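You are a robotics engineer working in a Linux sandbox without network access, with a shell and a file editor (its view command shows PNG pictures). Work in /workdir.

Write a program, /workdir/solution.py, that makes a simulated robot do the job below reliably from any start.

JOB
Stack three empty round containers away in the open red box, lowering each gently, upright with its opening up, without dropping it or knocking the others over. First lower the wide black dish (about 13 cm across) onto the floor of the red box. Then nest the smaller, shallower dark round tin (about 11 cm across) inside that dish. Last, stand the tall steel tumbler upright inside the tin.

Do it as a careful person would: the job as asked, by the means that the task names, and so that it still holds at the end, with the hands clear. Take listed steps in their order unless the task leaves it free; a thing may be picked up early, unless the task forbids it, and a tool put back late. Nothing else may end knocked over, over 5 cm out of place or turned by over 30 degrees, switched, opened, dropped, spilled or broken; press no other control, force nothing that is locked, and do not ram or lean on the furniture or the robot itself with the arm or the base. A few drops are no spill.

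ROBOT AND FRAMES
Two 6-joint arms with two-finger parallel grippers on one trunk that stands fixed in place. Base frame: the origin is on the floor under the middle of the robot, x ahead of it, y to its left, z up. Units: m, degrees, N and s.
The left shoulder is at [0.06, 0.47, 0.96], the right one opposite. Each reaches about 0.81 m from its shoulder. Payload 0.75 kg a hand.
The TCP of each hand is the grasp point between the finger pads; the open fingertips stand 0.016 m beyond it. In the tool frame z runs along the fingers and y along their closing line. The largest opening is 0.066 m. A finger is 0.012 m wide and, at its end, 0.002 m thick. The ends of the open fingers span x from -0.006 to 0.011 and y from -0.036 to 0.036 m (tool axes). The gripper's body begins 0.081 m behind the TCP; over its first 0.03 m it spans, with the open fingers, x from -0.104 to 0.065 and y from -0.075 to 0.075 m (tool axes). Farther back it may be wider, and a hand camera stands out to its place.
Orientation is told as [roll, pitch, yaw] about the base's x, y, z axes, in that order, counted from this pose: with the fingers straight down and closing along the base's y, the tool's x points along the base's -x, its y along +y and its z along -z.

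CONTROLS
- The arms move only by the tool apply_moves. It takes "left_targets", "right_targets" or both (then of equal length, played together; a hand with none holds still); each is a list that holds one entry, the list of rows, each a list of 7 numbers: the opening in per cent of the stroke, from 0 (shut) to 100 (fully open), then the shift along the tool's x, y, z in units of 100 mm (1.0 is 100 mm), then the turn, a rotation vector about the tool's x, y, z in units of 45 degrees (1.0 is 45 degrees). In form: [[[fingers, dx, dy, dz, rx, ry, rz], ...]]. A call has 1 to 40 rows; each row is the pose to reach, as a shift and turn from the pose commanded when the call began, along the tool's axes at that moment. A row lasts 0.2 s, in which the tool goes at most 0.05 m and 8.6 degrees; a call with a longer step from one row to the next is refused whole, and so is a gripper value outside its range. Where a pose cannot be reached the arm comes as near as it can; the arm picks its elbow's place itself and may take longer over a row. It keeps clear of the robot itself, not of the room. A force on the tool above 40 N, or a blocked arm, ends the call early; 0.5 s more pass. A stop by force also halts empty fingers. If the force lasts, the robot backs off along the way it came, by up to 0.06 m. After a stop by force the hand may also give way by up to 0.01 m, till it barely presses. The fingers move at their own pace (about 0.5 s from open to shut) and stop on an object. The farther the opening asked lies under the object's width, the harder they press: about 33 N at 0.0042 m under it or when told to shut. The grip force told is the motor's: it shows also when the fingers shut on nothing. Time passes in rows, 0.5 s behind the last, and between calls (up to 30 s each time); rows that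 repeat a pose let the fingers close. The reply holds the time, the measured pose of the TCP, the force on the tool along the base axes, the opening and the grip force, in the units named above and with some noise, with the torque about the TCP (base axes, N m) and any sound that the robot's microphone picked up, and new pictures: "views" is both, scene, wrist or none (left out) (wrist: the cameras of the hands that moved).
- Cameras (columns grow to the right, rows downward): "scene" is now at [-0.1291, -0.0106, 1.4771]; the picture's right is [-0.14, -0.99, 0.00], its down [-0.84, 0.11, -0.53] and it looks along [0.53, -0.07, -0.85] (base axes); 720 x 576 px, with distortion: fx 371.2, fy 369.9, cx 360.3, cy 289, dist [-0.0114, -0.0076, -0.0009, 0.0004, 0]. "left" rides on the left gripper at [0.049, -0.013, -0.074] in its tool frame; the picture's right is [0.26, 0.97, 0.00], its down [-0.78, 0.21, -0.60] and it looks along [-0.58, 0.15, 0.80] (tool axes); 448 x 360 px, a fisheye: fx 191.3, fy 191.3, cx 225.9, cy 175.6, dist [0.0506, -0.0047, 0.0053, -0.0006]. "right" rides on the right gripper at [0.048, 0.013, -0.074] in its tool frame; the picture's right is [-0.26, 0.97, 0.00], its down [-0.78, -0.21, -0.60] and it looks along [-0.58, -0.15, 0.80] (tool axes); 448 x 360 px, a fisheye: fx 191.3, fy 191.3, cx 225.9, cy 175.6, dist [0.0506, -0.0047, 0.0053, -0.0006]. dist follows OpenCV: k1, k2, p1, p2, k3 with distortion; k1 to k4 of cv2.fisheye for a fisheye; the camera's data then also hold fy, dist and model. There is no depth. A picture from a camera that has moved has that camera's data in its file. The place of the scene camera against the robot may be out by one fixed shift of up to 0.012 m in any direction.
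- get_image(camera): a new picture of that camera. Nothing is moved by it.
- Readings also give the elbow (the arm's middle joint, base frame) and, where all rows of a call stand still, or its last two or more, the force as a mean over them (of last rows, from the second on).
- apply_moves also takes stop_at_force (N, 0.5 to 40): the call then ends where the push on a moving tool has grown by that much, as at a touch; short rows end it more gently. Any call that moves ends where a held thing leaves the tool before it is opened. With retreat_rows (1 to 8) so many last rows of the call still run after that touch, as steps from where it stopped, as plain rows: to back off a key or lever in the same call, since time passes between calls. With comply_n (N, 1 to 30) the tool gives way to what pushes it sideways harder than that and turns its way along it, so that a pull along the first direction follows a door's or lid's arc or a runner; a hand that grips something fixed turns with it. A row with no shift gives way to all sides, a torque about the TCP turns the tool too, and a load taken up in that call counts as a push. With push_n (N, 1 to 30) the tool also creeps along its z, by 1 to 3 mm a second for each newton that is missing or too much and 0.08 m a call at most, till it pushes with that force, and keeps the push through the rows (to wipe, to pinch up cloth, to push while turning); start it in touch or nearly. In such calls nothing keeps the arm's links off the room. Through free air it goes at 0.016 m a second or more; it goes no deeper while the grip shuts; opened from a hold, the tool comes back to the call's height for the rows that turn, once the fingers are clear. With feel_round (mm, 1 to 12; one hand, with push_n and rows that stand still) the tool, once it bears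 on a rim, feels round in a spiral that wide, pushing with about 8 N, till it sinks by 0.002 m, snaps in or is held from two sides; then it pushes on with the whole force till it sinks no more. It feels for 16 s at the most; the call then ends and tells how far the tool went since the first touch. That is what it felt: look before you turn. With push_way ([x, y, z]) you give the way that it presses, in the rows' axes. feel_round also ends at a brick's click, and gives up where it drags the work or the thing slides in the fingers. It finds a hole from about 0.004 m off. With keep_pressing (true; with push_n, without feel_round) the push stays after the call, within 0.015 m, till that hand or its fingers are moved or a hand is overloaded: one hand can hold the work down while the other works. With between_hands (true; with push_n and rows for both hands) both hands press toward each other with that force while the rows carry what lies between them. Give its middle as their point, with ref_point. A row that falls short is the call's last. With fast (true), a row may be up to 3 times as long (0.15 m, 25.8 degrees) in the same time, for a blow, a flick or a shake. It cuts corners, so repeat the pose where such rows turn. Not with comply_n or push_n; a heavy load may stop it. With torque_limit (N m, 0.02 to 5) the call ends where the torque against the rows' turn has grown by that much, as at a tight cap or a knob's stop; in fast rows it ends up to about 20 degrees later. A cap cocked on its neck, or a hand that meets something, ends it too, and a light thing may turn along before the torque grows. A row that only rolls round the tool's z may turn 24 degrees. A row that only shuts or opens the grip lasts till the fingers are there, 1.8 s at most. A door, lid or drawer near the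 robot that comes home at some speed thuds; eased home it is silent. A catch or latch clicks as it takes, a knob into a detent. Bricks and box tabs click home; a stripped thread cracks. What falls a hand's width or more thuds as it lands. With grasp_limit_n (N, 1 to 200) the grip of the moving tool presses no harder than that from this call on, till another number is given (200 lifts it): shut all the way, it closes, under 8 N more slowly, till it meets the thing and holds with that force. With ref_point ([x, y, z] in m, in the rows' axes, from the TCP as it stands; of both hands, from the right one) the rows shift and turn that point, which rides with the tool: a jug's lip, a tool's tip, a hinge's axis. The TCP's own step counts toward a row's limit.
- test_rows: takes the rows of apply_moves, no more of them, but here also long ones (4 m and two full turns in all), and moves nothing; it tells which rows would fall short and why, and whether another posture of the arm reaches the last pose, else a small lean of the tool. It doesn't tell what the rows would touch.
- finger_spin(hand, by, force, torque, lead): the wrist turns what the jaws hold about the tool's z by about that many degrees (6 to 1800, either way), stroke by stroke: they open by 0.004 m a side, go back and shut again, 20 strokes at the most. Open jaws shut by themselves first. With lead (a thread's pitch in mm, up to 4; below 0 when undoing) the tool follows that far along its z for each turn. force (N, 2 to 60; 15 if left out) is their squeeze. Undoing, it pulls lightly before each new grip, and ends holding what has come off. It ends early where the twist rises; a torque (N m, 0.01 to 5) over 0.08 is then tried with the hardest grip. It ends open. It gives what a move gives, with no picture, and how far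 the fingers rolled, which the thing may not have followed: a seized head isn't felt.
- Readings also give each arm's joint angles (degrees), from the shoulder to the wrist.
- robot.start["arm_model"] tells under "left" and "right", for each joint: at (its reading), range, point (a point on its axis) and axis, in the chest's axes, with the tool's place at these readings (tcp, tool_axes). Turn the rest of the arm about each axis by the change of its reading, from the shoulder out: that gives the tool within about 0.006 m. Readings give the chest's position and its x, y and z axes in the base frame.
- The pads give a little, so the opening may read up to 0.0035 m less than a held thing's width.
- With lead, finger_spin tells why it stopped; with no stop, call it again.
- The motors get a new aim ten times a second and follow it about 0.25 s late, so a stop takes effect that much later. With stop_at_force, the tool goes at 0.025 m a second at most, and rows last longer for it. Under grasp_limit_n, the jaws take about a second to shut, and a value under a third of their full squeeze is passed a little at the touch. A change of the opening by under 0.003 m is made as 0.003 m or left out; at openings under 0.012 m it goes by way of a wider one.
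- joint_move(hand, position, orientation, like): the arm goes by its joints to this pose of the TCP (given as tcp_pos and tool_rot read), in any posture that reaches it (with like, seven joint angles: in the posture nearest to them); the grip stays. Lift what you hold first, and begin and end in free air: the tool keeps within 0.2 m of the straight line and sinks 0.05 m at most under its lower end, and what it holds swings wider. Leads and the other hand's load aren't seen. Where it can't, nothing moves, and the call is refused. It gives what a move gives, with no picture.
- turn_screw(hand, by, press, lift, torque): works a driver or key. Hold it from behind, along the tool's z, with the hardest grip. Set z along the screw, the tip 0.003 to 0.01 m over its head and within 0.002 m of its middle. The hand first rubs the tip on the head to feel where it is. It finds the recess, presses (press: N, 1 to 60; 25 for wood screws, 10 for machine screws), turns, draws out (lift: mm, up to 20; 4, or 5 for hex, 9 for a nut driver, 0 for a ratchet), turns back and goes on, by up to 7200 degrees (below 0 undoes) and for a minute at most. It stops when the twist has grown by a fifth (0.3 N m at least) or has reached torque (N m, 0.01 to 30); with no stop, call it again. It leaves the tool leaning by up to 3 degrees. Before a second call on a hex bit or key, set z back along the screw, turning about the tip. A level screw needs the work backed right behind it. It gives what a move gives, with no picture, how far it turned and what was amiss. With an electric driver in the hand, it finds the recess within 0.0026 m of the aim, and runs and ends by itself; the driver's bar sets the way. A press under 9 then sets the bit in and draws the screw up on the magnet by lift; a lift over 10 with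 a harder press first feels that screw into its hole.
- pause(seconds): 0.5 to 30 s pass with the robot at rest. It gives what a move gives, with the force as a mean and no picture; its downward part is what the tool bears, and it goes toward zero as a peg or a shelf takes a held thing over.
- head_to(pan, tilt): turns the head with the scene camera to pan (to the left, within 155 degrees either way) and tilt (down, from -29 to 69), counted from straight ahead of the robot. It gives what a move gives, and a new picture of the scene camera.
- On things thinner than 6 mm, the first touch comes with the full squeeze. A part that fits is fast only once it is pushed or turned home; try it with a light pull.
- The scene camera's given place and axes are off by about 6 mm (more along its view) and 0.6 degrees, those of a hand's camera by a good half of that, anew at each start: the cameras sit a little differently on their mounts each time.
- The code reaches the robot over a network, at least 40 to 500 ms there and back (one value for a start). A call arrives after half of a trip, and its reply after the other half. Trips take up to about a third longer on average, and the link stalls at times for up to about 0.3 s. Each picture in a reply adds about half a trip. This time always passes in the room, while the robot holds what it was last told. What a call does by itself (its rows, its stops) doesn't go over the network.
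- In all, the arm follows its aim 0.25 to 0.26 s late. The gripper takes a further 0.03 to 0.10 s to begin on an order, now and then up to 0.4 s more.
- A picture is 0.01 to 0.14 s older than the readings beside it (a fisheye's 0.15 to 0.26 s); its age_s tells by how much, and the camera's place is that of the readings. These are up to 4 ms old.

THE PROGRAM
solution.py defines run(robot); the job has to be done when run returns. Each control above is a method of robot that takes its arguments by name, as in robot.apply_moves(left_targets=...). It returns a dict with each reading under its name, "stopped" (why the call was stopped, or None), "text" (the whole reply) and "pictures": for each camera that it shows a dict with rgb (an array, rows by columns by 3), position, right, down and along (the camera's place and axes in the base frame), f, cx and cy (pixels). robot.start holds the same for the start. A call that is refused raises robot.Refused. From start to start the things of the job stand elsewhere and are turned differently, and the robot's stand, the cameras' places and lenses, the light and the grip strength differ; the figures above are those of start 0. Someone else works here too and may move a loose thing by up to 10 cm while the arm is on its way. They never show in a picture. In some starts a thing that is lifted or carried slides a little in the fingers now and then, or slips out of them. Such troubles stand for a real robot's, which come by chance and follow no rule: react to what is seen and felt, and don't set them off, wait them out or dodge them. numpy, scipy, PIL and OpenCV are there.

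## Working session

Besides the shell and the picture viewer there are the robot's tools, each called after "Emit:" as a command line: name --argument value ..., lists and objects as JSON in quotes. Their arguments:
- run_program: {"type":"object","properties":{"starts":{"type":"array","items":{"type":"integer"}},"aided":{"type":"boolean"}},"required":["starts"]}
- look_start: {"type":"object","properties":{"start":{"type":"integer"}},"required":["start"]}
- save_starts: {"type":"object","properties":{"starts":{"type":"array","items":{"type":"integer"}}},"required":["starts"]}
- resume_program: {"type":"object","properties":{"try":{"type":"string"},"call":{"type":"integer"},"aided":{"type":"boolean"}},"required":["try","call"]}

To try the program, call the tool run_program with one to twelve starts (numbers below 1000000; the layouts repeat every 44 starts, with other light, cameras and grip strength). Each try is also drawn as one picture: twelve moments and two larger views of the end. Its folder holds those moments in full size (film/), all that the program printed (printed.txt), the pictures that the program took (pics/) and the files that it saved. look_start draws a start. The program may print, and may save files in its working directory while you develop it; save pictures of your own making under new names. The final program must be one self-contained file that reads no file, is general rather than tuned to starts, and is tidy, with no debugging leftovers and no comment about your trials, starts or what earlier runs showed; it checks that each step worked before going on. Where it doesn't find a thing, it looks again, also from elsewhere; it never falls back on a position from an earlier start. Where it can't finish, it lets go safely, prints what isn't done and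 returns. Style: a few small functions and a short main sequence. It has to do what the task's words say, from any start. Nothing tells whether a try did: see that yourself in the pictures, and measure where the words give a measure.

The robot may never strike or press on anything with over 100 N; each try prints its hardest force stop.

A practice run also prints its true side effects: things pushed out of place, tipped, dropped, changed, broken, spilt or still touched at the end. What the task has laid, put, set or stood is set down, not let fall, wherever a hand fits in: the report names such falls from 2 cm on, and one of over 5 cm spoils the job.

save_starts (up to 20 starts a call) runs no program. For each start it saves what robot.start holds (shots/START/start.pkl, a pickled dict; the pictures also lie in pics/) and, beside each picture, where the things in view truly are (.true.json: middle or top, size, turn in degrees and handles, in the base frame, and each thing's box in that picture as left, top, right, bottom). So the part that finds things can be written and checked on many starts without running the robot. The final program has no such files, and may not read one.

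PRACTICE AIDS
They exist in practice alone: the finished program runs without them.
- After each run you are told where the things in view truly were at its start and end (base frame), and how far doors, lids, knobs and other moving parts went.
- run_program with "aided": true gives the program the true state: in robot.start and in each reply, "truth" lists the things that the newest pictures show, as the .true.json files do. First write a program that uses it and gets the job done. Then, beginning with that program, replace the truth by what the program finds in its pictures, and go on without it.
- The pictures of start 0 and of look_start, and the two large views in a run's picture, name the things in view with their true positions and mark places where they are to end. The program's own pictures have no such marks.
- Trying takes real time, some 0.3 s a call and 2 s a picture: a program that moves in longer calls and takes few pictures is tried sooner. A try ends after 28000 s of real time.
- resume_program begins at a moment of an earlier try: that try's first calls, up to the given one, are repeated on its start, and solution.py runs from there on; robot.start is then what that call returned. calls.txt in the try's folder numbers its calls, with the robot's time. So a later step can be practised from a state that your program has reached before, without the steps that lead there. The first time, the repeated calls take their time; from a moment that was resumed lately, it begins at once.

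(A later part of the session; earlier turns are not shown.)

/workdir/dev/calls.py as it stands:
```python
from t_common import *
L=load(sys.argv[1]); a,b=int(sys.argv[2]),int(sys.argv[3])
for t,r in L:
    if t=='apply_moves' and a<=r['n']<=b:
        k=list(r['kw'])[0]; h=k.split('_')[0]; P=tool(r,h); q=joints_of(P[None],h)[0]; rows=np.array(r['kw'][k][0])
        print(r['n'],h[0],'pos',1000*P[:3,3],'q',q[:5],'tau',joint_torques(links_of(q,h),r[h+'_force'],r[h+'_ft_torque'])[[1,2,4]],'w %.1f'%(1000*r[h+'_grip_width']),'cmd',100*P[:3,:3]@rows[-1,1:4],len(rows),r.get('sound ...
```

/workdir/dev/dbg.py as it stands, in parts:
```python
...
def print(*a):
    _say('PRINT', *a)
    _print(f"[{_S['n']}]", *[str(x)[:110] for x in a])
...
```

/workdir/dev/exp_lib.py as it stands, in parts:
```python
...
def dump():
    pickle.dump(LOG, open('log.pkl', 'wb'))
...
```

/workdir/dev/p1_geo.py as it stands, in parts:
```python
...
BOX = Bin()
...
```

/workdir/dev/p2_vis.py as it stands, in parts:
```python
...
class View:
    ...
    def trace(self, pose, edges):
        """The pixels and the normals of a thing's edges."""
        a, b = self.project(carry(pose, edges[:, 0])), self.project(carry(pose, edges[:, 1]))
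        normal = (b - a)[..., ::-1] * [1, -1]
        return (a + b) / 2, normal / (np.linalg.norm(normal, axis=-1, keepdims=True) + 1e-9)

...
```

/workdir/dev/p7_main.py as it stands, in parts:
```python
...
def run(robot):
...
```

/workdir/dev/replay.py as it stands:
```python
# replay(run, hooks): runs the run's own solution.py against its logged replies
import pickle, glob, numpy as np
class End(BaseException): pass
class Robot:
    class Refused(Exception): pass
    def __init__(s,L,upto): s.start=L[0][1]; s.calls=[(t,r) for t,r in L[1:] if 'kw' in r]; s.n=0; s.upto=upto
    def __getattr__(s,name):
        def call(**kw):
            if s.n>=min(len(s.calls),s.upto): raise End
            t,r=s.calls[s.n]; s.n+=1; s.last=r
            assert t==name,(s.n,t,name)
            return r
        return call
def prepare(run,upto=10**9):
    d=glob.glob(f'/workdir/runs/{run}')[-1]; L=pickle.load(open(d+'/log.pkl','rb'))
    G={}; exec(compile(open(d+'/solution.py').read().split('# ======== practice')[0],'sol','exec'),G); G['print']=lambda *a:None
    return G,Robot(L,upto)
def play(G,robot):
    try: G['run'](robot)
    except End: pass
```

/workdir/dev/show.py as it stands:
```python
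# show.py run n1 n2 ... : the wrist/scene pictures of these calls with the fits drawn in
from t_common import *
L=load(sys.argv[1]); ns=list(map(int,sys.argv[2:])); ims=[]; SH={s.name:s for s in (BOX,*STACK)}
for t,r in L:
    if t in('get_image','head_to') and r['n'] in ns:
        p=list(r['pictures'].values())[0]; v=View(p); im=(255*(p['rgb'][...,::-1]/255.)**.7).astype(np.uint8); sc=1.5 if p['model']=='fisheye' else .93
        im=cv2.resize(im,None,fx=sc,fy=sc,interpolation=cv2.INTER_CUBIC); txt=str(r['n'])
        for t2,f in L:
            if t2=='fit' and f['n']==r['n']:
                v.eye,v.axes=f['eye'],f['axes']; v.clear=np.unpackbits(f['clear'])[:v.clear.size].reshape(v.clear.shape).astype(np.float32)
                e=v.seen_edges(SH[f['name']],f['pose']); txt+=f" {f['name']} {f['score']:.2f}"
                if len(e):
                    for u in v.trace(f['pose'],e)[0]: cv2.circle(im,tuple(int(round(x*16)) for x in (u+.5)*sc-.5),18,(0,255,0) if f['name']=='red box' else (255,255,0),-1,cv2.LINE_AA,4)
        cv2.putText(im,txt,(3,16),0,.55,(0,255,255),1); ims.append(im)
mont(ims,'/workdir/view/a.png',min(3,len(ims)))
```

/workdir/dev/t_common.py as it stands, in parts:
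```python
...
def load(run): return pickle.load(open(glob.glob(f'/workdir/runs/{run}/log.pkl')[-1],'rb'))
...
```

```bash
cd /workdir/dev; cat > summ.py <<'E'
import sys,glob,re,pickle,numpy as np
for d in sorted(sum((glob.glob(f'/workdir/runs/{a}') for a in sys.argv[1:]),[])):
    T=open(d+'/trace.txt').read().split('\n'); out=[]; last=None; pl=''
    for l in T:
        n=l.split(']')[0][1:]
        m=re.search(r'axes\) \[(.*?)\] tilt true (\d+) est ([\d.]+)',l)
        if m: last='(%s t%s/%.0f)'%(','.join('%.0f'%float(x) for x in m[1].split()),m[2],float(m[3]))
        if 'PICK' in l: w=l.split(); out.append(f'\n  [{n}]{w[2][0]}.{w[3]}')
        if 'PLACE' in l: out.append(('B cl%.0f'%float(re.search(r'cl (\S+)',l)[1]) if 'BOX' in l else 'T')+' s%.0f'%float(re.search(r'stretch (\S+)',l)[1]))
        m=re.search(r'lower to (\S+) got (\S+).* w (\S+) tau (\S+)',l)
        if m and float(m[1])<60 and float(m[3])<20: out.append(f'{last} z{float(m[2]):.0f} tau{float(m[4]):.0f}')
        if 'LEFT' in l: out.append('L'+'/'.join(x.rstrip('0') for x in l.split()[3:]))
        if 'CHECK' in l: w=l.split(); out.append(f'C{w[3][0]}{w[4]}')
        if 'PRINT Start' in l or '!!' in l or 'Traceback' in l: out.append(f'<{n}:'+l.split(':',1)[-1][:40]+'>')
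    print(d.split('/')[-1],*out)
    L=pickle.load(open(d+'/log.pkl','rb')); p=None; mv=[]
    for t,r in L:
        for x in r.get('truth') or []:
            if x['name']=='scrap box':
                c=np.r_[1000*np.array(x['centre']),x['yaw'],x['tilt']]
                if p is not None and abs(c-p).max()>2.5: mv.append(f"[{n0}-{r['n']}] {(c-p).round().astype(int).tolist()}")
                p=c; n0=r.get('n',0)
    if mv: print('  BOX MOVED',*mv)
E
python summ.py '014*'
```

```text
014_start12 
  [20]r.dish B cl-2 s583 (5,1,2 t10/10) z16 tau-5 L0.66/-2.59 CT0.91 
  [65]l.tin B cl10 s575 (7,2,8 t0/5) z-3 tau-7 (7,2,8 t0/5) z-3 tau-3 (7,2,8 t0/5) z-1 tau-3 (7,2,8 t0/5) z-1 tau-3 L0.75/19.27/0.77/14.85/0.78/15.26 CT0.93 
  [127]l.tumbler B cl16 s547 (-2,1,2 t0/0) z2 tau-6 L0.81/0.82 CT0.84
014_start19 
  [18]r.dish B cl8 s529 (-20,17,4 t9/4) z5 tau-2 L0.86/-5.9 CT0.81 
  [85]l.tin B cl4 s573 (-4,2,10 t0/11) z2 tau-7 (-4,2,10 t0/11) z0 tau-3 L0.73/15.61/0.85/11.74 CT0.93 
  [140]l.tumbler B cl20 s542 (2,3,3 t1/1) z0 tau-5 L0.77/2.88 CT0.87
014_start2 
  [19]r.dish <26: the right hand does not see the dish.> 
  [30]r.dish B cl11 s484 (4,0,4 t0/1) z-4 tau-7 L0.82/3.01 CT0.90 
  [77]l.tin T s494 (4,-1,7 t0/1) z-8 tau-7 L0.92/9.18 
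  [123]r.tin B cl10 s499 (2,2,0 t5/5) z17 tau-2 L0.84/-9.49 CT0.90 
  [167]l.tumbler T s537 (-2,-12,4 t13/0) z0 tau-5 L0.52/-8.49 
  [210]r.tumbler B cl27 s494 (0,3,-1 t0/1) z4 tau-6 L0.89/0.07 CT0.81
014_start5 
  [16]r.dish B cl12 s563 (5,-2,6 t0/0) z-6 tau-6 L0.61/6.28 CT0.79 
  [65]l.tin T s494 (-1,-5,-1 t0/0) z1 tau-6 L0.83/-0.37 
  [114]r.tin B cl12 s515 (10,-4,1 t2/4) z5 tau-4 L0.83/-0.22 CT0.95 
  [161]l.tumbler T s501 (-8,-4,0 t1/0) z0 tau-5 L0.71/-3. 
  [204]r.tumbler B cl18 s509 (-3,-2,4 t2/0) z-0 tau-5 L0.68/4.15 CT0.74
014_start6 
  [17]r.dish B cl17 s574 (-4,-1,4 t0/5) z1 tau-8 L0.7/11.59 CT0.83 
  [65]r.tin B cl8 s550 (-0,-3,1 t5/4) z11 tau-2 L0.84/-5.42 CT0.93 
  [119]l.tumbler T s487 (-9,-12,4 t1/0) z-3 tau-7 L0.81/2.79 
  [162]r.tumbler B cl15 s544 (-2,-2,1 t1/1) z2 tau-7 L0.76/3.26 CT0.76
014_start9 
  [17]r.dish B cl14 s484 (6,-0,7 t0/1) z-9 tau-7 L0.95/7.59 CT0.88 
  [63]r.tin B cl3 s459 (-0,-1,-1 t7/8) z22 tau-6 <101: the tin met something over its seat.> B cl4 s454 (-2,13,-1 t8/5) z17 tau-3 L0.67/-9.6 CT0.91 
  [130]l.tumbler T s507 <151: the tumbler has turned in the fingers.> T s454 <161: the tumbler has turned in the fingers.> T s524 <170: the tumbler has turned in the fingers.> T s524 <183: the tumbler has turned in the fingers.> T s509 <191: the tumbler has turned in the fingers.> T s477 (-4,-9,11 t11/1) z-7 tau-7 L0.36/28. 
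  [228]r.tumbler B cl35 s512 (4,1,2 t1/1) z1 tau-6 L0.76/1.39 CT0.73
```

```bash
cd /workdir/dev; python - <<'E'
import pickle,numpy as np
L=pickle.load(open('/workdir/runs/014_start19/log.pkl','rb'))
print([(r.get('n'),x['centre'],x['yaw']) for t,r in L for x in r.get('truth') or [] if x['name']=='scrap box'][:16])
E
sed -n '/PLACE/,/CHECK/p' ../runs/014_start19/trace.txt | cut -c1-230 | head -22; grep -n 'LEFT\|lower to -' ../runs/014_start12/trace.txt | cut -c1-120
```

```text
[(None, [0.438, -0.038, 0.812], 179.0), (1, [0.438, -0.038, 0.812], 179.0), (2, [0.438, -0.038, 0.812], 179.0), (3, [0.438, -0.038, 0.812], 179.0), (4, [0.438, -0.038, 0.812], 179.0), (5, [0.438, -0.038, 0.812], 179.0), (6, [0.438, -0.038, 0.812], 179.0), (7, [0.438, -0.038, 0.812], 179.0), (8, [0.438, -0.038, 0.812], 179.0), (9, [0.438, -0.038, 0.812], 179.0), (10, [0.438, -0.038, 0.812], 179.0), (11, [0.438, -0.038, 0.812], 179.0), (12, [0.438, -0.038, 0.812], 179.0), (13, [0.438, -0.038, 0.812], 179.0), (14, [0.438, -0.038, 0.812], 179.0), (15, [0.438, -0.038, 0.812], 179.0)]
[35] PLACE BOX [32.0 -0.0  4.0] right dish [435.0 -75.4 810.1] tooltilt 8.37 stretch 528.87 cl 7.86 q [  48.0   54.0   62.0   -4.0   56.0 -131.0] dip 5.00
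[37]  go r [435.0 -75.4 963.7] calls 2 off [-0.5 -1.0 -4.3 -0.3  0.3  0.0] lean 0.00
[39]   hold 0.84 change [ 0.4 -0.0  0.4 -0.2 -0.6  0.3] held true-est (box axes) [-1.1 -2.4  2.3] tilt true 12 est 5.99 w 2.30
[39]   sight r red box 0.98 36 seen [-1.9  0.8  4.0 -0.2  0.3  0.8] err [  6.0 -16.5  -0.6   4.3   0.3   2.8] held true-est (box axes) [-1.3 -1.0  3.8] tilt true 12 est 5.95 w 2.30
[41]  lower to 115.00 got 114.28 calls 2 off [ 0.5 -0.4] w 2.30 tau 0.19 held true-est (box axes) [-3.1 -0.3  3.4] tilt true 11 est 5.43 w 2.30
[42]   hold 0.82 change [ 0.2  0.4 -0.3 -0.2 -0.0  0.1] held true-est (box axes) [-1.7 -1.5  3.0] tilt true 11 est 5.58 w 2.30
[42]   sight r red box 0.94 39 seen [-2.2  0.4  2.1  1.1 -0.8  1.0] err [  7.7 -16.5  -1.7   4.4   0.9   2.2] held true-est (box axes) [-1.3  0.4  4.8] tilt true 11 est 6.15 w 2.30
[45]  lower to 65.00 got 65.79 calls 3 off [ 0.1 -0.2] w 2.30 tau -1.80 held true-est (box axes) [-3.5  0.5  5.6] tilt true 11 est 5.21 w 2.30
[46]   hold 0.85 change [ 0.1  0.1 -0.6 -0.4 -0.2 -0.1] held true-est (box axes) [-2.0 -0.1  4.0] tilt true 11 est 5.74 w 2.30
[76]  lower to -15.00 got 5.11 calls 30 off [20.9 27.5] w 2.30 tau -2.01 held true-est (box axes) [-19.6  16.9   4.0] tilt true 9 est 4.04 w 2.30
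[77]  grip 20 w 13.30 moved [-0.2  0.5 -1.0]
[78]  go r [454.8 -48.2 836.9] calls 1 off [ 0.1  0.1  1.3  0.2 -0.0  0.0] lean 0.00
[80]  go r [454.2 -49.0 916.7] calls 1 off [ 1.5  1.9 -0.2  0.1 -0.3 -0.2] lean 0.00
[81]  grip 100 w 65.80 moved [-0.2  0.8  5.5]
[81] LEFT dish 0.86 -5.90
[82]   sight r red box 0.95 79 seen [15.9 15.5  0.7  1.3 -1.6 -2.0] err [ -6.6 -25.1  -1.8   3.6   3.0   3.3]
[82] CHECK dish True 0.81 118 top in box [46.8 -3.4  4.0] tilt 1.18 true [43.1 -3.4  4.0] 0
[100] PLACE BOX [46.8 -3.4  7.5] left tin [503.4  41.1 792.7] tooltilt 14.85 stretch 572.89 cl 3.90 q [-48.0  71.0  32.0  12.0  66.0  -4.0] dip 11.00
[102]  go l [503.4  41.1 952.5] calls 2 off [-0.8 -0.4 -0.1  0.2  0.4 -0.1] lean 1.75
[104]   hold 0.88 change [-0.5  1.1 -0.9  0.7  2.5 -0.4] held true-est (box axes) [-4.4  1.4 -0.4] tilt true 12 est 10.01 w 3.50
[104]   sight l red box 0.91 47 seen [-2.0  5.3  0.6 -0.5  1.1 -2.8] err [  8.5 -10.8  -1.7  -0.7  -1.3   1.7] held true-est (box axes) [-0.8  2.0  0.4] tilt true 12 est 10.17 w 3.50
[104]   sight l dish 0.85 22 seen [ 1.3 -3.5  4.3 -1.4  0.1  0.0] err [  8.3 -10.6  -1.0  -0.6  -0.7   0.9] held true-est (box axes) [-1.7  1.1 -0.2] tilt true 12 est 10.30 w 3.50
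32:[55]  lower to -15.00 got 15.82 calls 5 off [1.1 1.3] w 2.20 tau -5.38 held true-est (box axes) [5.1 1.2 1.8] tilt tr
37:[60] LEFT dish 0.66 -2.59
64:[103]  lower to -13.49 got -2.68 calls 10 off [-1.4 -2.7] w 3.80 tau -7.23 held true-est (box axes) [7.1 2.5 7.5] til
77:[123] LEFT tin 0.75 19.27 0.77 14.85 0.78 15.26
105:[160]  lower to -15.00 got 1.65 calls 9 off [-0.4 -0.2] w 2.60 tau -5.71 held true-est (box axes) [-1.5  1.0  1.6] t
110:[166] LEFT tumbler 0.81 0.82
```

```bash
cd /workdir/dev; python calls.py 014_start19 47 62; echo; python calls.py 014_start5 130 152 | tail -16;  python calls.py 014_start12 96 112
```

```text
47 r pos [425.8 -57.1 862. ] q [51.5 50.5 58.6 -9.6 62.2] tau [-1.7 -1.5  0.5] w 2.3 cmd [ -1.5   3.1 -15. ] 5 
48 r pos [426.6 -58.2 847.1] q [ 51.5  51.4  59.9 -10.2  59.8] tau [-2.4 -2.   0.5] w 2.3 cmd [  2.2  -3.8 -15. ] 5 
49 r pos [426.5 -60.  831.9] q [51.2 52.4 61.1 -9.7 57.7] tau [-2.1 -1.7  0.5] w 2.3 cmd [ -1.   -0.7 -15. ] 4 
50 r pos [426.3 -59.  826.6] q [ 51.4  53.   61.2 -10.2  57. ] tau [-2.2 -1.4  0.4] w 2.3 cmd [-1.7  2.1 -5.4] 3 
51 r pos [426.1 -59.3 823.4] q [ 51.4  53.3  61.1 -10.3  56.9] tau [-2.2 -1.8  0.5] w 2.3 cmd [-0.1 -0.2 -4. ] 2 
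52 r pos [426.7 -57.7 820.1] q [ 51.5  54.   60.6 -10.4  56.9] tau [-1.7  1.3  0.3] w 2.3 cmd [3.1 3.9 0.8] 3 
53 r pos [427.7 -56.5 818.8] q [ 51.5  54.3  60.2 -10.4  56.8] tau [-2.6  0.8  0.4] w 2.3 cmd [ 0.8  1.  -2.8] 3 
54 r pos [429.2 -54.6 817.1] q [ 51.5  54.9  59.6 -10.4  56.8] tau [-3.7  0.9  0.3] w 2.3 cmd [ 1.2  1.5 -2.2] 3 
55 r pos [430.6 -52.4 816. ] q [ 51.5  55.4  58.8 -10.4  56.9] tau [-3.5  0.4  0.3] w 2.3 cmd [ 1.1  1.3 -2.4] 3 
56 r pos [431.8 -49.4 815.2] q [ 51.6  55.9  58.  -10.5  56.9] tau [-3.6  0.   0.3] w 2.3 cmd [ 1.5  1.9 -1.7] 3 
57 r pos [431.9 -48.5 814.9] q [ 51.7  55.8  58.3 -10.7  56.3] tau [-1.3  2.1 -0.5] w 2.3 cmd [1.2 1.5 5. ] 4 
58 r pos [432.  -48.2 815.1] q [ 51.7  55.9  58.1 -10.7  56.4] tau [-3.2  1.9 -0.2] w 2.3 cmd [ 0.2  0.3 -3.7] 2 
59 r pos [433.5 -46.7 814.9] q [ 51.8  56.1  57.9 -10.9  56.1] tau [-1.6 -2.   0.3] w 2.3 cmd [0.2 0.5 1.4] 6 
60 r pos [434.1 -45.6 815.3] q [ 51.8  56.1  57.9 -11.   55.8] tau [-2.7 -0.2  0.4] w 2.3 cmd [ 1.5  1.8 -0.6] 4 
61 r pos [435.9 -43.9 817. ] q [ 51.8  56.3  57.  -11.1  56.2] tau [-1.5 -1.4  0.5] w 2.3 cmd [0.7 0.8 1.7] 4 
62 r pos [435.9 -43.7 816.1] q [ 51.8  56.5  56.9 -10.9  56.3] tau [-2.3 -0.4  0.4] w 2.3 cmd [ 0.7  0.8 -2. ] 4 

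133 r pos [ 474.1 -144.8  942.6] q [38.7 44.8 51.9 -1.4 79.5] tau [-2.1 -1.8  0.4] w 1.9 cmd [  7.4 -43.1 -60.8] 12 
136 r pos [ 474.2 -144.8  927.4] q [38.3 44.9 54.7 -0.6 76.1] tau [-2.  -1.   0.1] w 1.9 cmd [ -0.9   1.2 -15. ] 4 
137 r pos [ 475.4 -144.   913.8] q [38.4 45.8 55.7 -0.8 74.2] tau [-2.6 -2.5  0.4] w 1.9 cmd [  1.3  -0.6 -15.5] 4 
138 r pos [ 475.  -145.3  908.5] q [38.4 46.1 56.4 -0.9 73.7] tau [-1.8 -1.5  0.3] w 1.9 cmd [-0.4 -0.9 -5.1] 2 
140 r pos [ 474.6 -145.5  893.9] q [37.9 46.6 58.3  0.4 71. ] tau [-2.2 -2.2  0.4] w 1.9 cmd [ -1.3   0.9 -15. ] 4 
141 r pos [ 474.9 -144.6  878.6] q [38.1 47.9 58.9  0.1 69.4] tau [-2.1 -2.   0.4] w 1.9 cmd [ -0.6   1.6 -15. ] 5 
142 r pos [ 475.3 -144.   864. ] q [38.1 49.1 59.8  0.1 67.3] tau [-2.6 -2.4  0.4] w 1.9 cmd [  0.2  -0.6 -15. ] 4 
143 r pos [ 475.2 -146.6  856.3] q [37.9 49.  61.5 -0.1 65.3] tau [-1.8 -2.2  0.4] w 1.9 cmd [ 1.3 -3.  -5.7] 3 
145 r pos [ 484.6 -145.9  844.8] q [37.  52.3 57.7  1.1 67.1] tau [-2.7 -0.3  0.4] w 1.9 cmd [ 11.5   1.6 -11.1] 9 
146 r pos [ 488.1 -145.   837.4] q [36.8 53.4 57.1  1.3 66.3] tau [-2.3 -1.6  0.4] w 1.9 cmd [ 2.5 -0.4 -9.5] 5 
147 r pos [ 488.2 -147.8  822.4] q [36.7 54.8 57.6  0.8 65.1] tau [-2.  -1.2  0.1] w 1.9 cmd [ -1.5  -2.6 -14.9] 4 
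148 r pos [ 485.6 -145.2  810.4] q [37.  56.  57.9  0.9 64. ] tau [-2.1 -2.2  0.4] w 1.9 cmd [ -3.7   3.3 -12.3] 5 
149 r pos [ 485.6 -145.9  806.8] q [36.9 56.  58.5  1.1 63. ] tau [-2.6 -2.5  0.4] w 1.9 cmd [ 2.2 -3.6 -4. ] 3 
150 r pos [ 485.1 -145.9  803.7] q [36.9 56.2 58.8  1.2 62.6] tau [-2.7 -2.6  0.5] w 1.9 cmd [-0.  0. -4.] 2 
151 r pos [ 485.3 -145.8  798.6] q [36.9 56.8 58.8  1.3 62.1] tau [-2.1 -0.6 -0. ] w 1.9 cmd [-0. -0. -4.] 2 
152 r pos [ 485.  -146.7  795.9] q [36.7 57.1 58.7  1.5 62.2] tau [-4.3 -1.1  0.5] w 1.9 cmd [ 0.6  0.5 -4. ] 3 
96 l pos [463.2  74.3 818.3] q [-41.6  65.9  37.4  -8.4  78.8] tau [-2.6 -2.3  0.3] w 2.6 cmd [  0.3   0.9 -15.1] 4 
97 l pos [462.   74.9 810.5] q [-41.7  66.3  38.2  -8.1  77.9] tau [-2.  -1.9  0.3] w 2.6 cmd [-3.2 -1.9 -7.7] 3 
98 l pos [461.8  74.5 806.9] q [-41.7  66.5  38.4  -8.2  77.3] tau [-2.7 -2.2  0.3] w 2.6 cmd [-0. -0. -4.] 2 
99 l pos [461.2  73.4 804.1] q [-41.9  66.7  38.6  -8.2  76.8] tau [-3.6 -3.   0.2] w 2.6 cmd [ 0. -0. -4.] 2 
100 l pos [460.1  73.2 800.3] q [-42.   67.   38.7  -8.1  76.6] tau [-4.  -0.3  0.2] w 2.9 cmd [ 0.2 -0.2 -4. ] 2 
101 l pos [460.5  71.9 796.9] q [-42.1  67.2  39.   -8.1  75.7] tau [-4.6 -2.9  0.2] w 3.2 cmd [-0.7  0.6 -5.3] 3 
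102 l pos [460.6  71.7 793.7] q [-42.1  67.5  39.1  -8.1  75.2] tau [-4.5 -3.1  0.2] w 3.5 cmd [ 0.2 -0.1 -4. ] 2 
103 l pos [460.4  71.5 791.9] q [-42.1  67.7  39.   -8.1  75.2] tau [-7.2 -4.6  0.3] w 3.8 cmd [ 0.2 -0.2 -4. ] 2 
104 l pos [460.1  71.9 792.4] q [-42.1  67.7  39.   -8.1  75.4] tau [-0.5  2.1 -0.3] w 9.3 cmd [0. 0. 0.] 4 
105 l pos [456.5  76.5 791.4] q [-42.   67.7  39.3  -8.1  76.7] tau [ 5.   2.2 -0.3] w 9.3 cmd [ 4.3 -3.9 38.1] 6 
106 l pos [461.2  73.4 814. ] q [-41.9  65.9  38.1  -7.9  78. ] tau [ 5.2  3.  -0.1] w 9.3 cmd [ 3.5 -4.7 22.9] 5 
108 l pos [460.5  70.6 801.1] q [-42.1  66.9  38.8  -8.2  76. ] tau [-2.5 -2.2  0.4] w 9.3 cmd [ -9.7   4.7 -45. ] 8 
109 l pos [457.9  72.8 789.1] q [-42.1  68.   39.   -8.2  75.7] tau [-3.4  1.3  0.4] w 9.3 cmd [-0.2  1.  -9.2] 3 
110 l pos [458.9  71.7 793.8] q [-42.1  66.4  41.2  -8.3  73.5] tau [ 2.1 -2.2  0.3] w 9.3 cmd [ 3.4 -1.6 18.6] 5 
111 l pos [459.8  72.1 810. ] q [-42.1  66.4  38.1  -8.   77.8] tau [ 4.9  3.1 -0.3] w 9.3 cmd [ 4.9 -3.6 30.7] 6 
```

```bash
cd /workdir/dev; grep -h "hold\|LEFT" ../runs/014_start9/trace.txt | sed -n '/^\[14[0-9]\]/,/^\[22[0-9]\]/p' | cut -c1-150 | grep hold | head -20; python - <<'E'
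import pickle
for run,a,b in(('014_start12',104,123),('014_start9',216,226),('014_start6',56,60)):
    L=pickle.load(open(f'/workdir/runs/{run}/log.pkl','rb')); print(run,[r['n'] for t,r in L if t=='get_image' and a<=r['n']<=b])
E
```

```text
[144]   hold 1.00 change [-5.8  7.7  0.0 -5.7 -7.0 -0.1] held true-est (box axes) [ 1.7 -2.6  3.9] tilt true 3 est 8.64 w 4.50
[146]   hold 0.60 change [50.0  9.4 19.7 -6.3 31.7 -0.0] held true-est (box axes) [ 17.8 -14.8  -2.8] tilt true 3 est 26.64 w 4.50
[149]   hold 0.63 change [-12.9  -5.0  11.1   2.8  -6.7   0.3] held true-est (box axes) [  0.8 -16.8  15.3] tilt true 24 est 8.11 w 4.50
[151]   hold 0.86 change [-15.1  12.5  -9.0  -6.7  -9.0  -0.4] held true-est (box axes) [-5.1 -9.4 10.2] tilt true 16 est 11.13 w 4.50
[161]   hold 0.69 change [28.8 -5.3 14.2  3.3 15.5 -0.7] held true-est (box axes) [ -8.9 -21.3  11.5] tilt true 11 est 15.82 w 3.60
[170]   hold 0.51 change [ 18.3  19.6  -0.5 -10.0   9.5  -0.4] held true-est (box axes) [-14.8 -26.2  16.8] tilt true 22 est 12.51 w 3.40
[179]   hold 0.57 change [-10.1 -12.7   2.2   6.6  -5.1   0.2] held true-est (box axes) [ 2.1 18.1 20.5] tilt true 35 est 8.25 w 3.40
[183]   hold 0.60 change [-7.2 -6.3 -2.0  3.2 -4.0 -0.1] held true-est (box axes) [ 2.8 17.0 15.9] tilt true 27 est 4.10 w 3.40
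[191]   hold 0.67 change [-20.6   8.1  -7.9  -4.0 -11.6  -0.1] held true-est (box axes) [-6.3 -9.0 14.2] tilt true 21 est 12.23 w 3.40
[200]   hold 0.72 change [ 6.8  0.4  3.0 -0.2  3.9  0.0] held true-est (box axes) [ -6.1 -14.6  14.4] tilt true 14 est 3.47 w 3.40
[203]   hold 0.73 change [ -4.0 -10.9  -2.6   5.7  -2.4   0.2] held true-est (box axes) [ -1.1 -12.4  12.4] tilt true 17 est 6.13 w 3.40
[208]   hold 0.78 change [-12.6  11.6  -8.1  -6.4  -7.8  -0.2] held true-est (box axes) [-6.0 -4.9  9.6] tilt true 12 est 10.25 w 3.40
014_start12 [107, 112, 118]
014_start9 [223]
014_start6 [58]
```

```bash
cd /workdir/dev; python show.py 014_start12 107 112; cp ../view/a.png /tmp/1.png; python show.py 014_start6 58; cp ../view/a.png /tmp/2.png;  python show.py 014_start9 138 144 146 149 200 223; python - <<'E'
import cv2,numpy as np
a=np.hstack([cv2.imread('/tmp/1.png'),cv2.imread('/tmp/2.png')]); b=cv2.imread('/workdir/view/a.png'); cv2.imwrite('/workdir/view/a.png',np.vstack([a,b]))
E
grep PICK ../runs/014_start9/trace.txt
```

```text
[17] PICK right dish [ 367.8 -336.7  790.1] tooltilt 11.00 stretch 312.38 cl -44.41 q [ 28.0  27.0 119.0 -17.0  28.0 149.0] cpu 1.17
[63] PICK right tin [379.9  67.6 785.5] tooltilt 25.02 stretch 577.78 cl -76.49 q [ 65.0  69.0  40.0 -23.0  56.0  64.0] cpu 0.06
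[130] PICK left tumbler [420.1 398.5 854.4] tooltilt 35.20 stretch 314.63 cl -35.53 q [-29.0  22.0 116.0  54.0  43.0  60.0] cpu 0.05
[228] PICK right tumbler [325.6 -15.1 855.0] tooltilt 4.00 stretch 543.88 cl -36.61 q [ 60.0  49.0  61.0   0.0  65.0 -92.0] cpu 0.06
```

View /workdir/view/a.png

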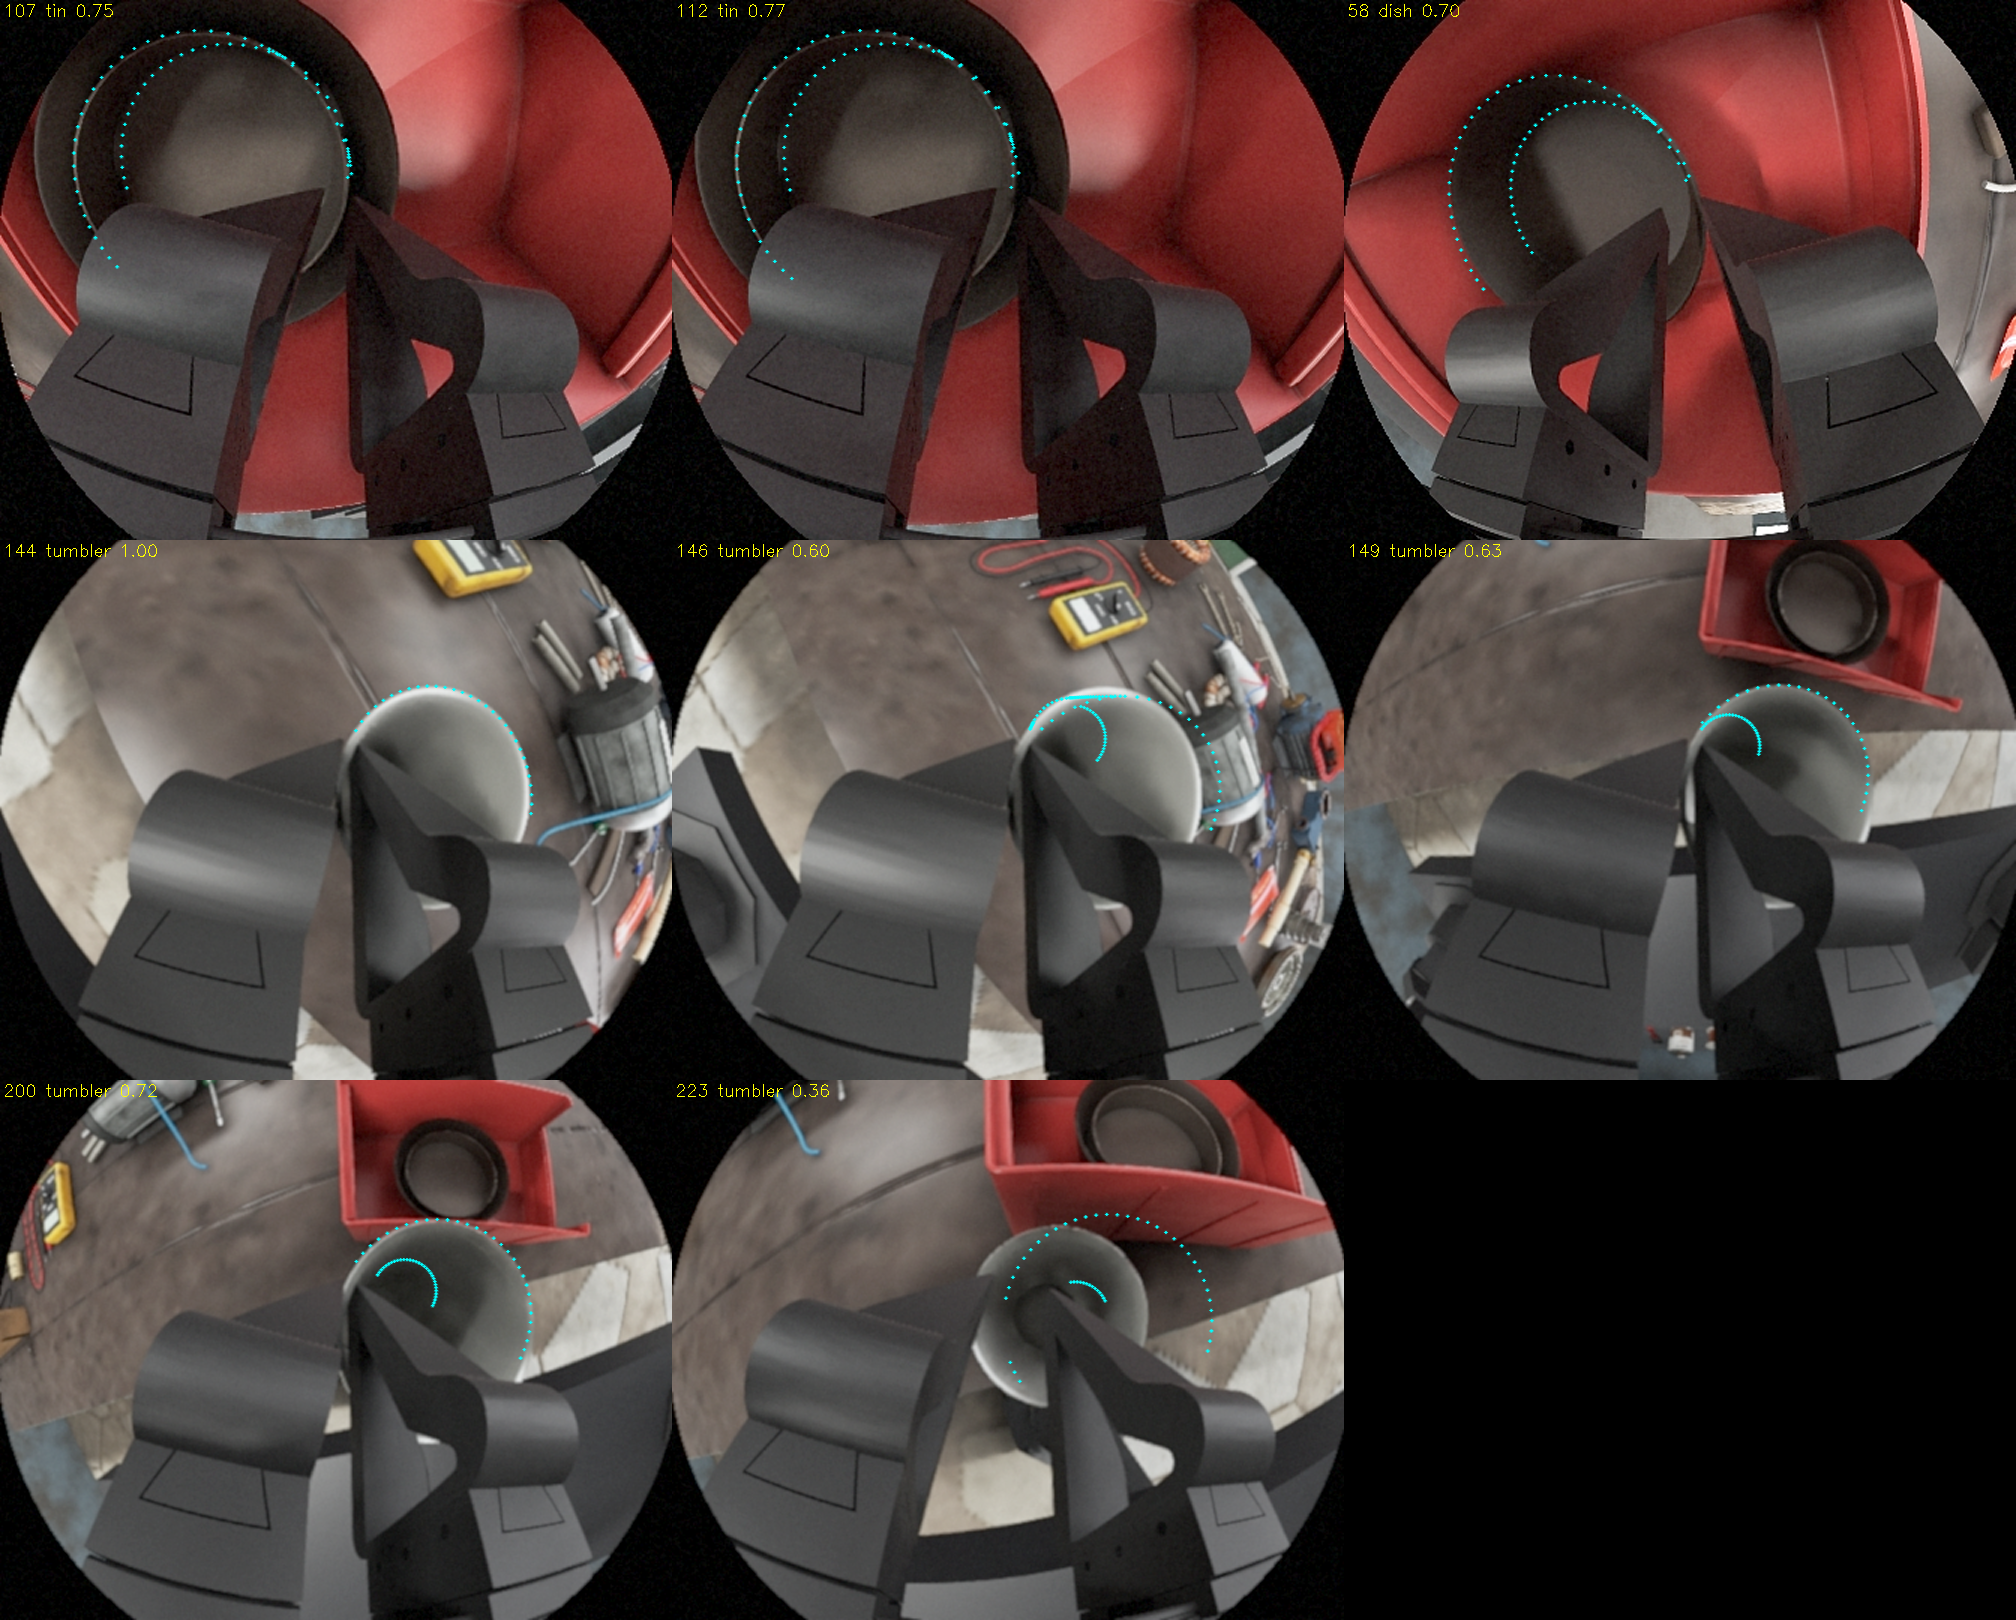

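```bash
cd /workdir/dev; cat > events.py <<'E'
# events.py run... : extract what the estimator was given, for shadow.py
from replay import *
import sys,os
for d in sorted(sum((glob.glob(f'/workdir/runs/{a}') for a in sys.argv[1:]),[])):
    if os.path.exists(d+'/ev.pkl'): continue
    G,rb=prepare(d.split('/')[-1]); E=[]; st={'in':0,'cup':{}}
    def state(arm):
        if st['cup'].get(arm.side) is not arm.cup: E.append(('cup',arm.side,arm.cup and arm.cup.name,arm.hold)); st['cup'][arm.side]=arm.cup
    def wrap(cls,name,kind):
        f=getattr(cls,name)
        def g(self,*a,**k):
            arm=a[0] if kind=='sight' else self; state(arm)
            if kind=='look' and st['in']: return f(self,*a,**k)
            extra=([t.name for t in a[1]],a[2],{t.name:p for t,p in self.poses.items()}) if kind=='sight' else ()
            E.append((kind,arm.side,rb.n+1,arm.grip,*extra)); st['in']+=kind=='sight'
            try: return f(self,*a,**k)
            finally: st['in']-=kind=='sight'
        setattr(cls,name,g)
    wrap(G['Arm'],'send','send'); wrap(G['Arm'],'look','look'); wrap(G['Bench'],'sight','sight')
    play(G,rb); pickle.dump(E,open(d+'/ev.pkl','wb')); print(d,len(E),rb.n,flush=True)
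E
export OMP_NUM_THREADS=1; time (python events.py '013_start[015]' '014_start[25]' & python events.py '014_start[69]' '014_start1?' 013_start2; wait); python - <<'E'
import pickle
L=pickle.load(open('/workdir/runs/014_start9/log.pkl','rb'))
print([x for t,r in L if r.get('n')==179 and 'truth' in r for x in r['truth'] if 'tumbler' in x['name']])
E
```

```text
/workdir/runs/013_start0 219 229
/workdir/runs/013_start1 200 210
/workdir/runs/013_start2 146 194
/workdir/runs/014_start12 163 169
/workdir/runs/014_start19 181 187
/workdir/runs/014_start6 198 205
/workdir/runs/014_start9 253 272
/workdir/runs/013_start5 65 128
/workdir/runs/014_start2 244 254
/workdir/runs/014_start5 239 247
[{'name': 'steel tumbler', 'centre': [0.361, -0.002, 0.976], 'size': [0.076, 0.074, 0.114], 'yaw': 154.0, 'tilt': 35, 'foot_top_z': [0.907, 1.046]}]
real	5m32.791s
user	9m21.642s
sys	0m5.060s
```

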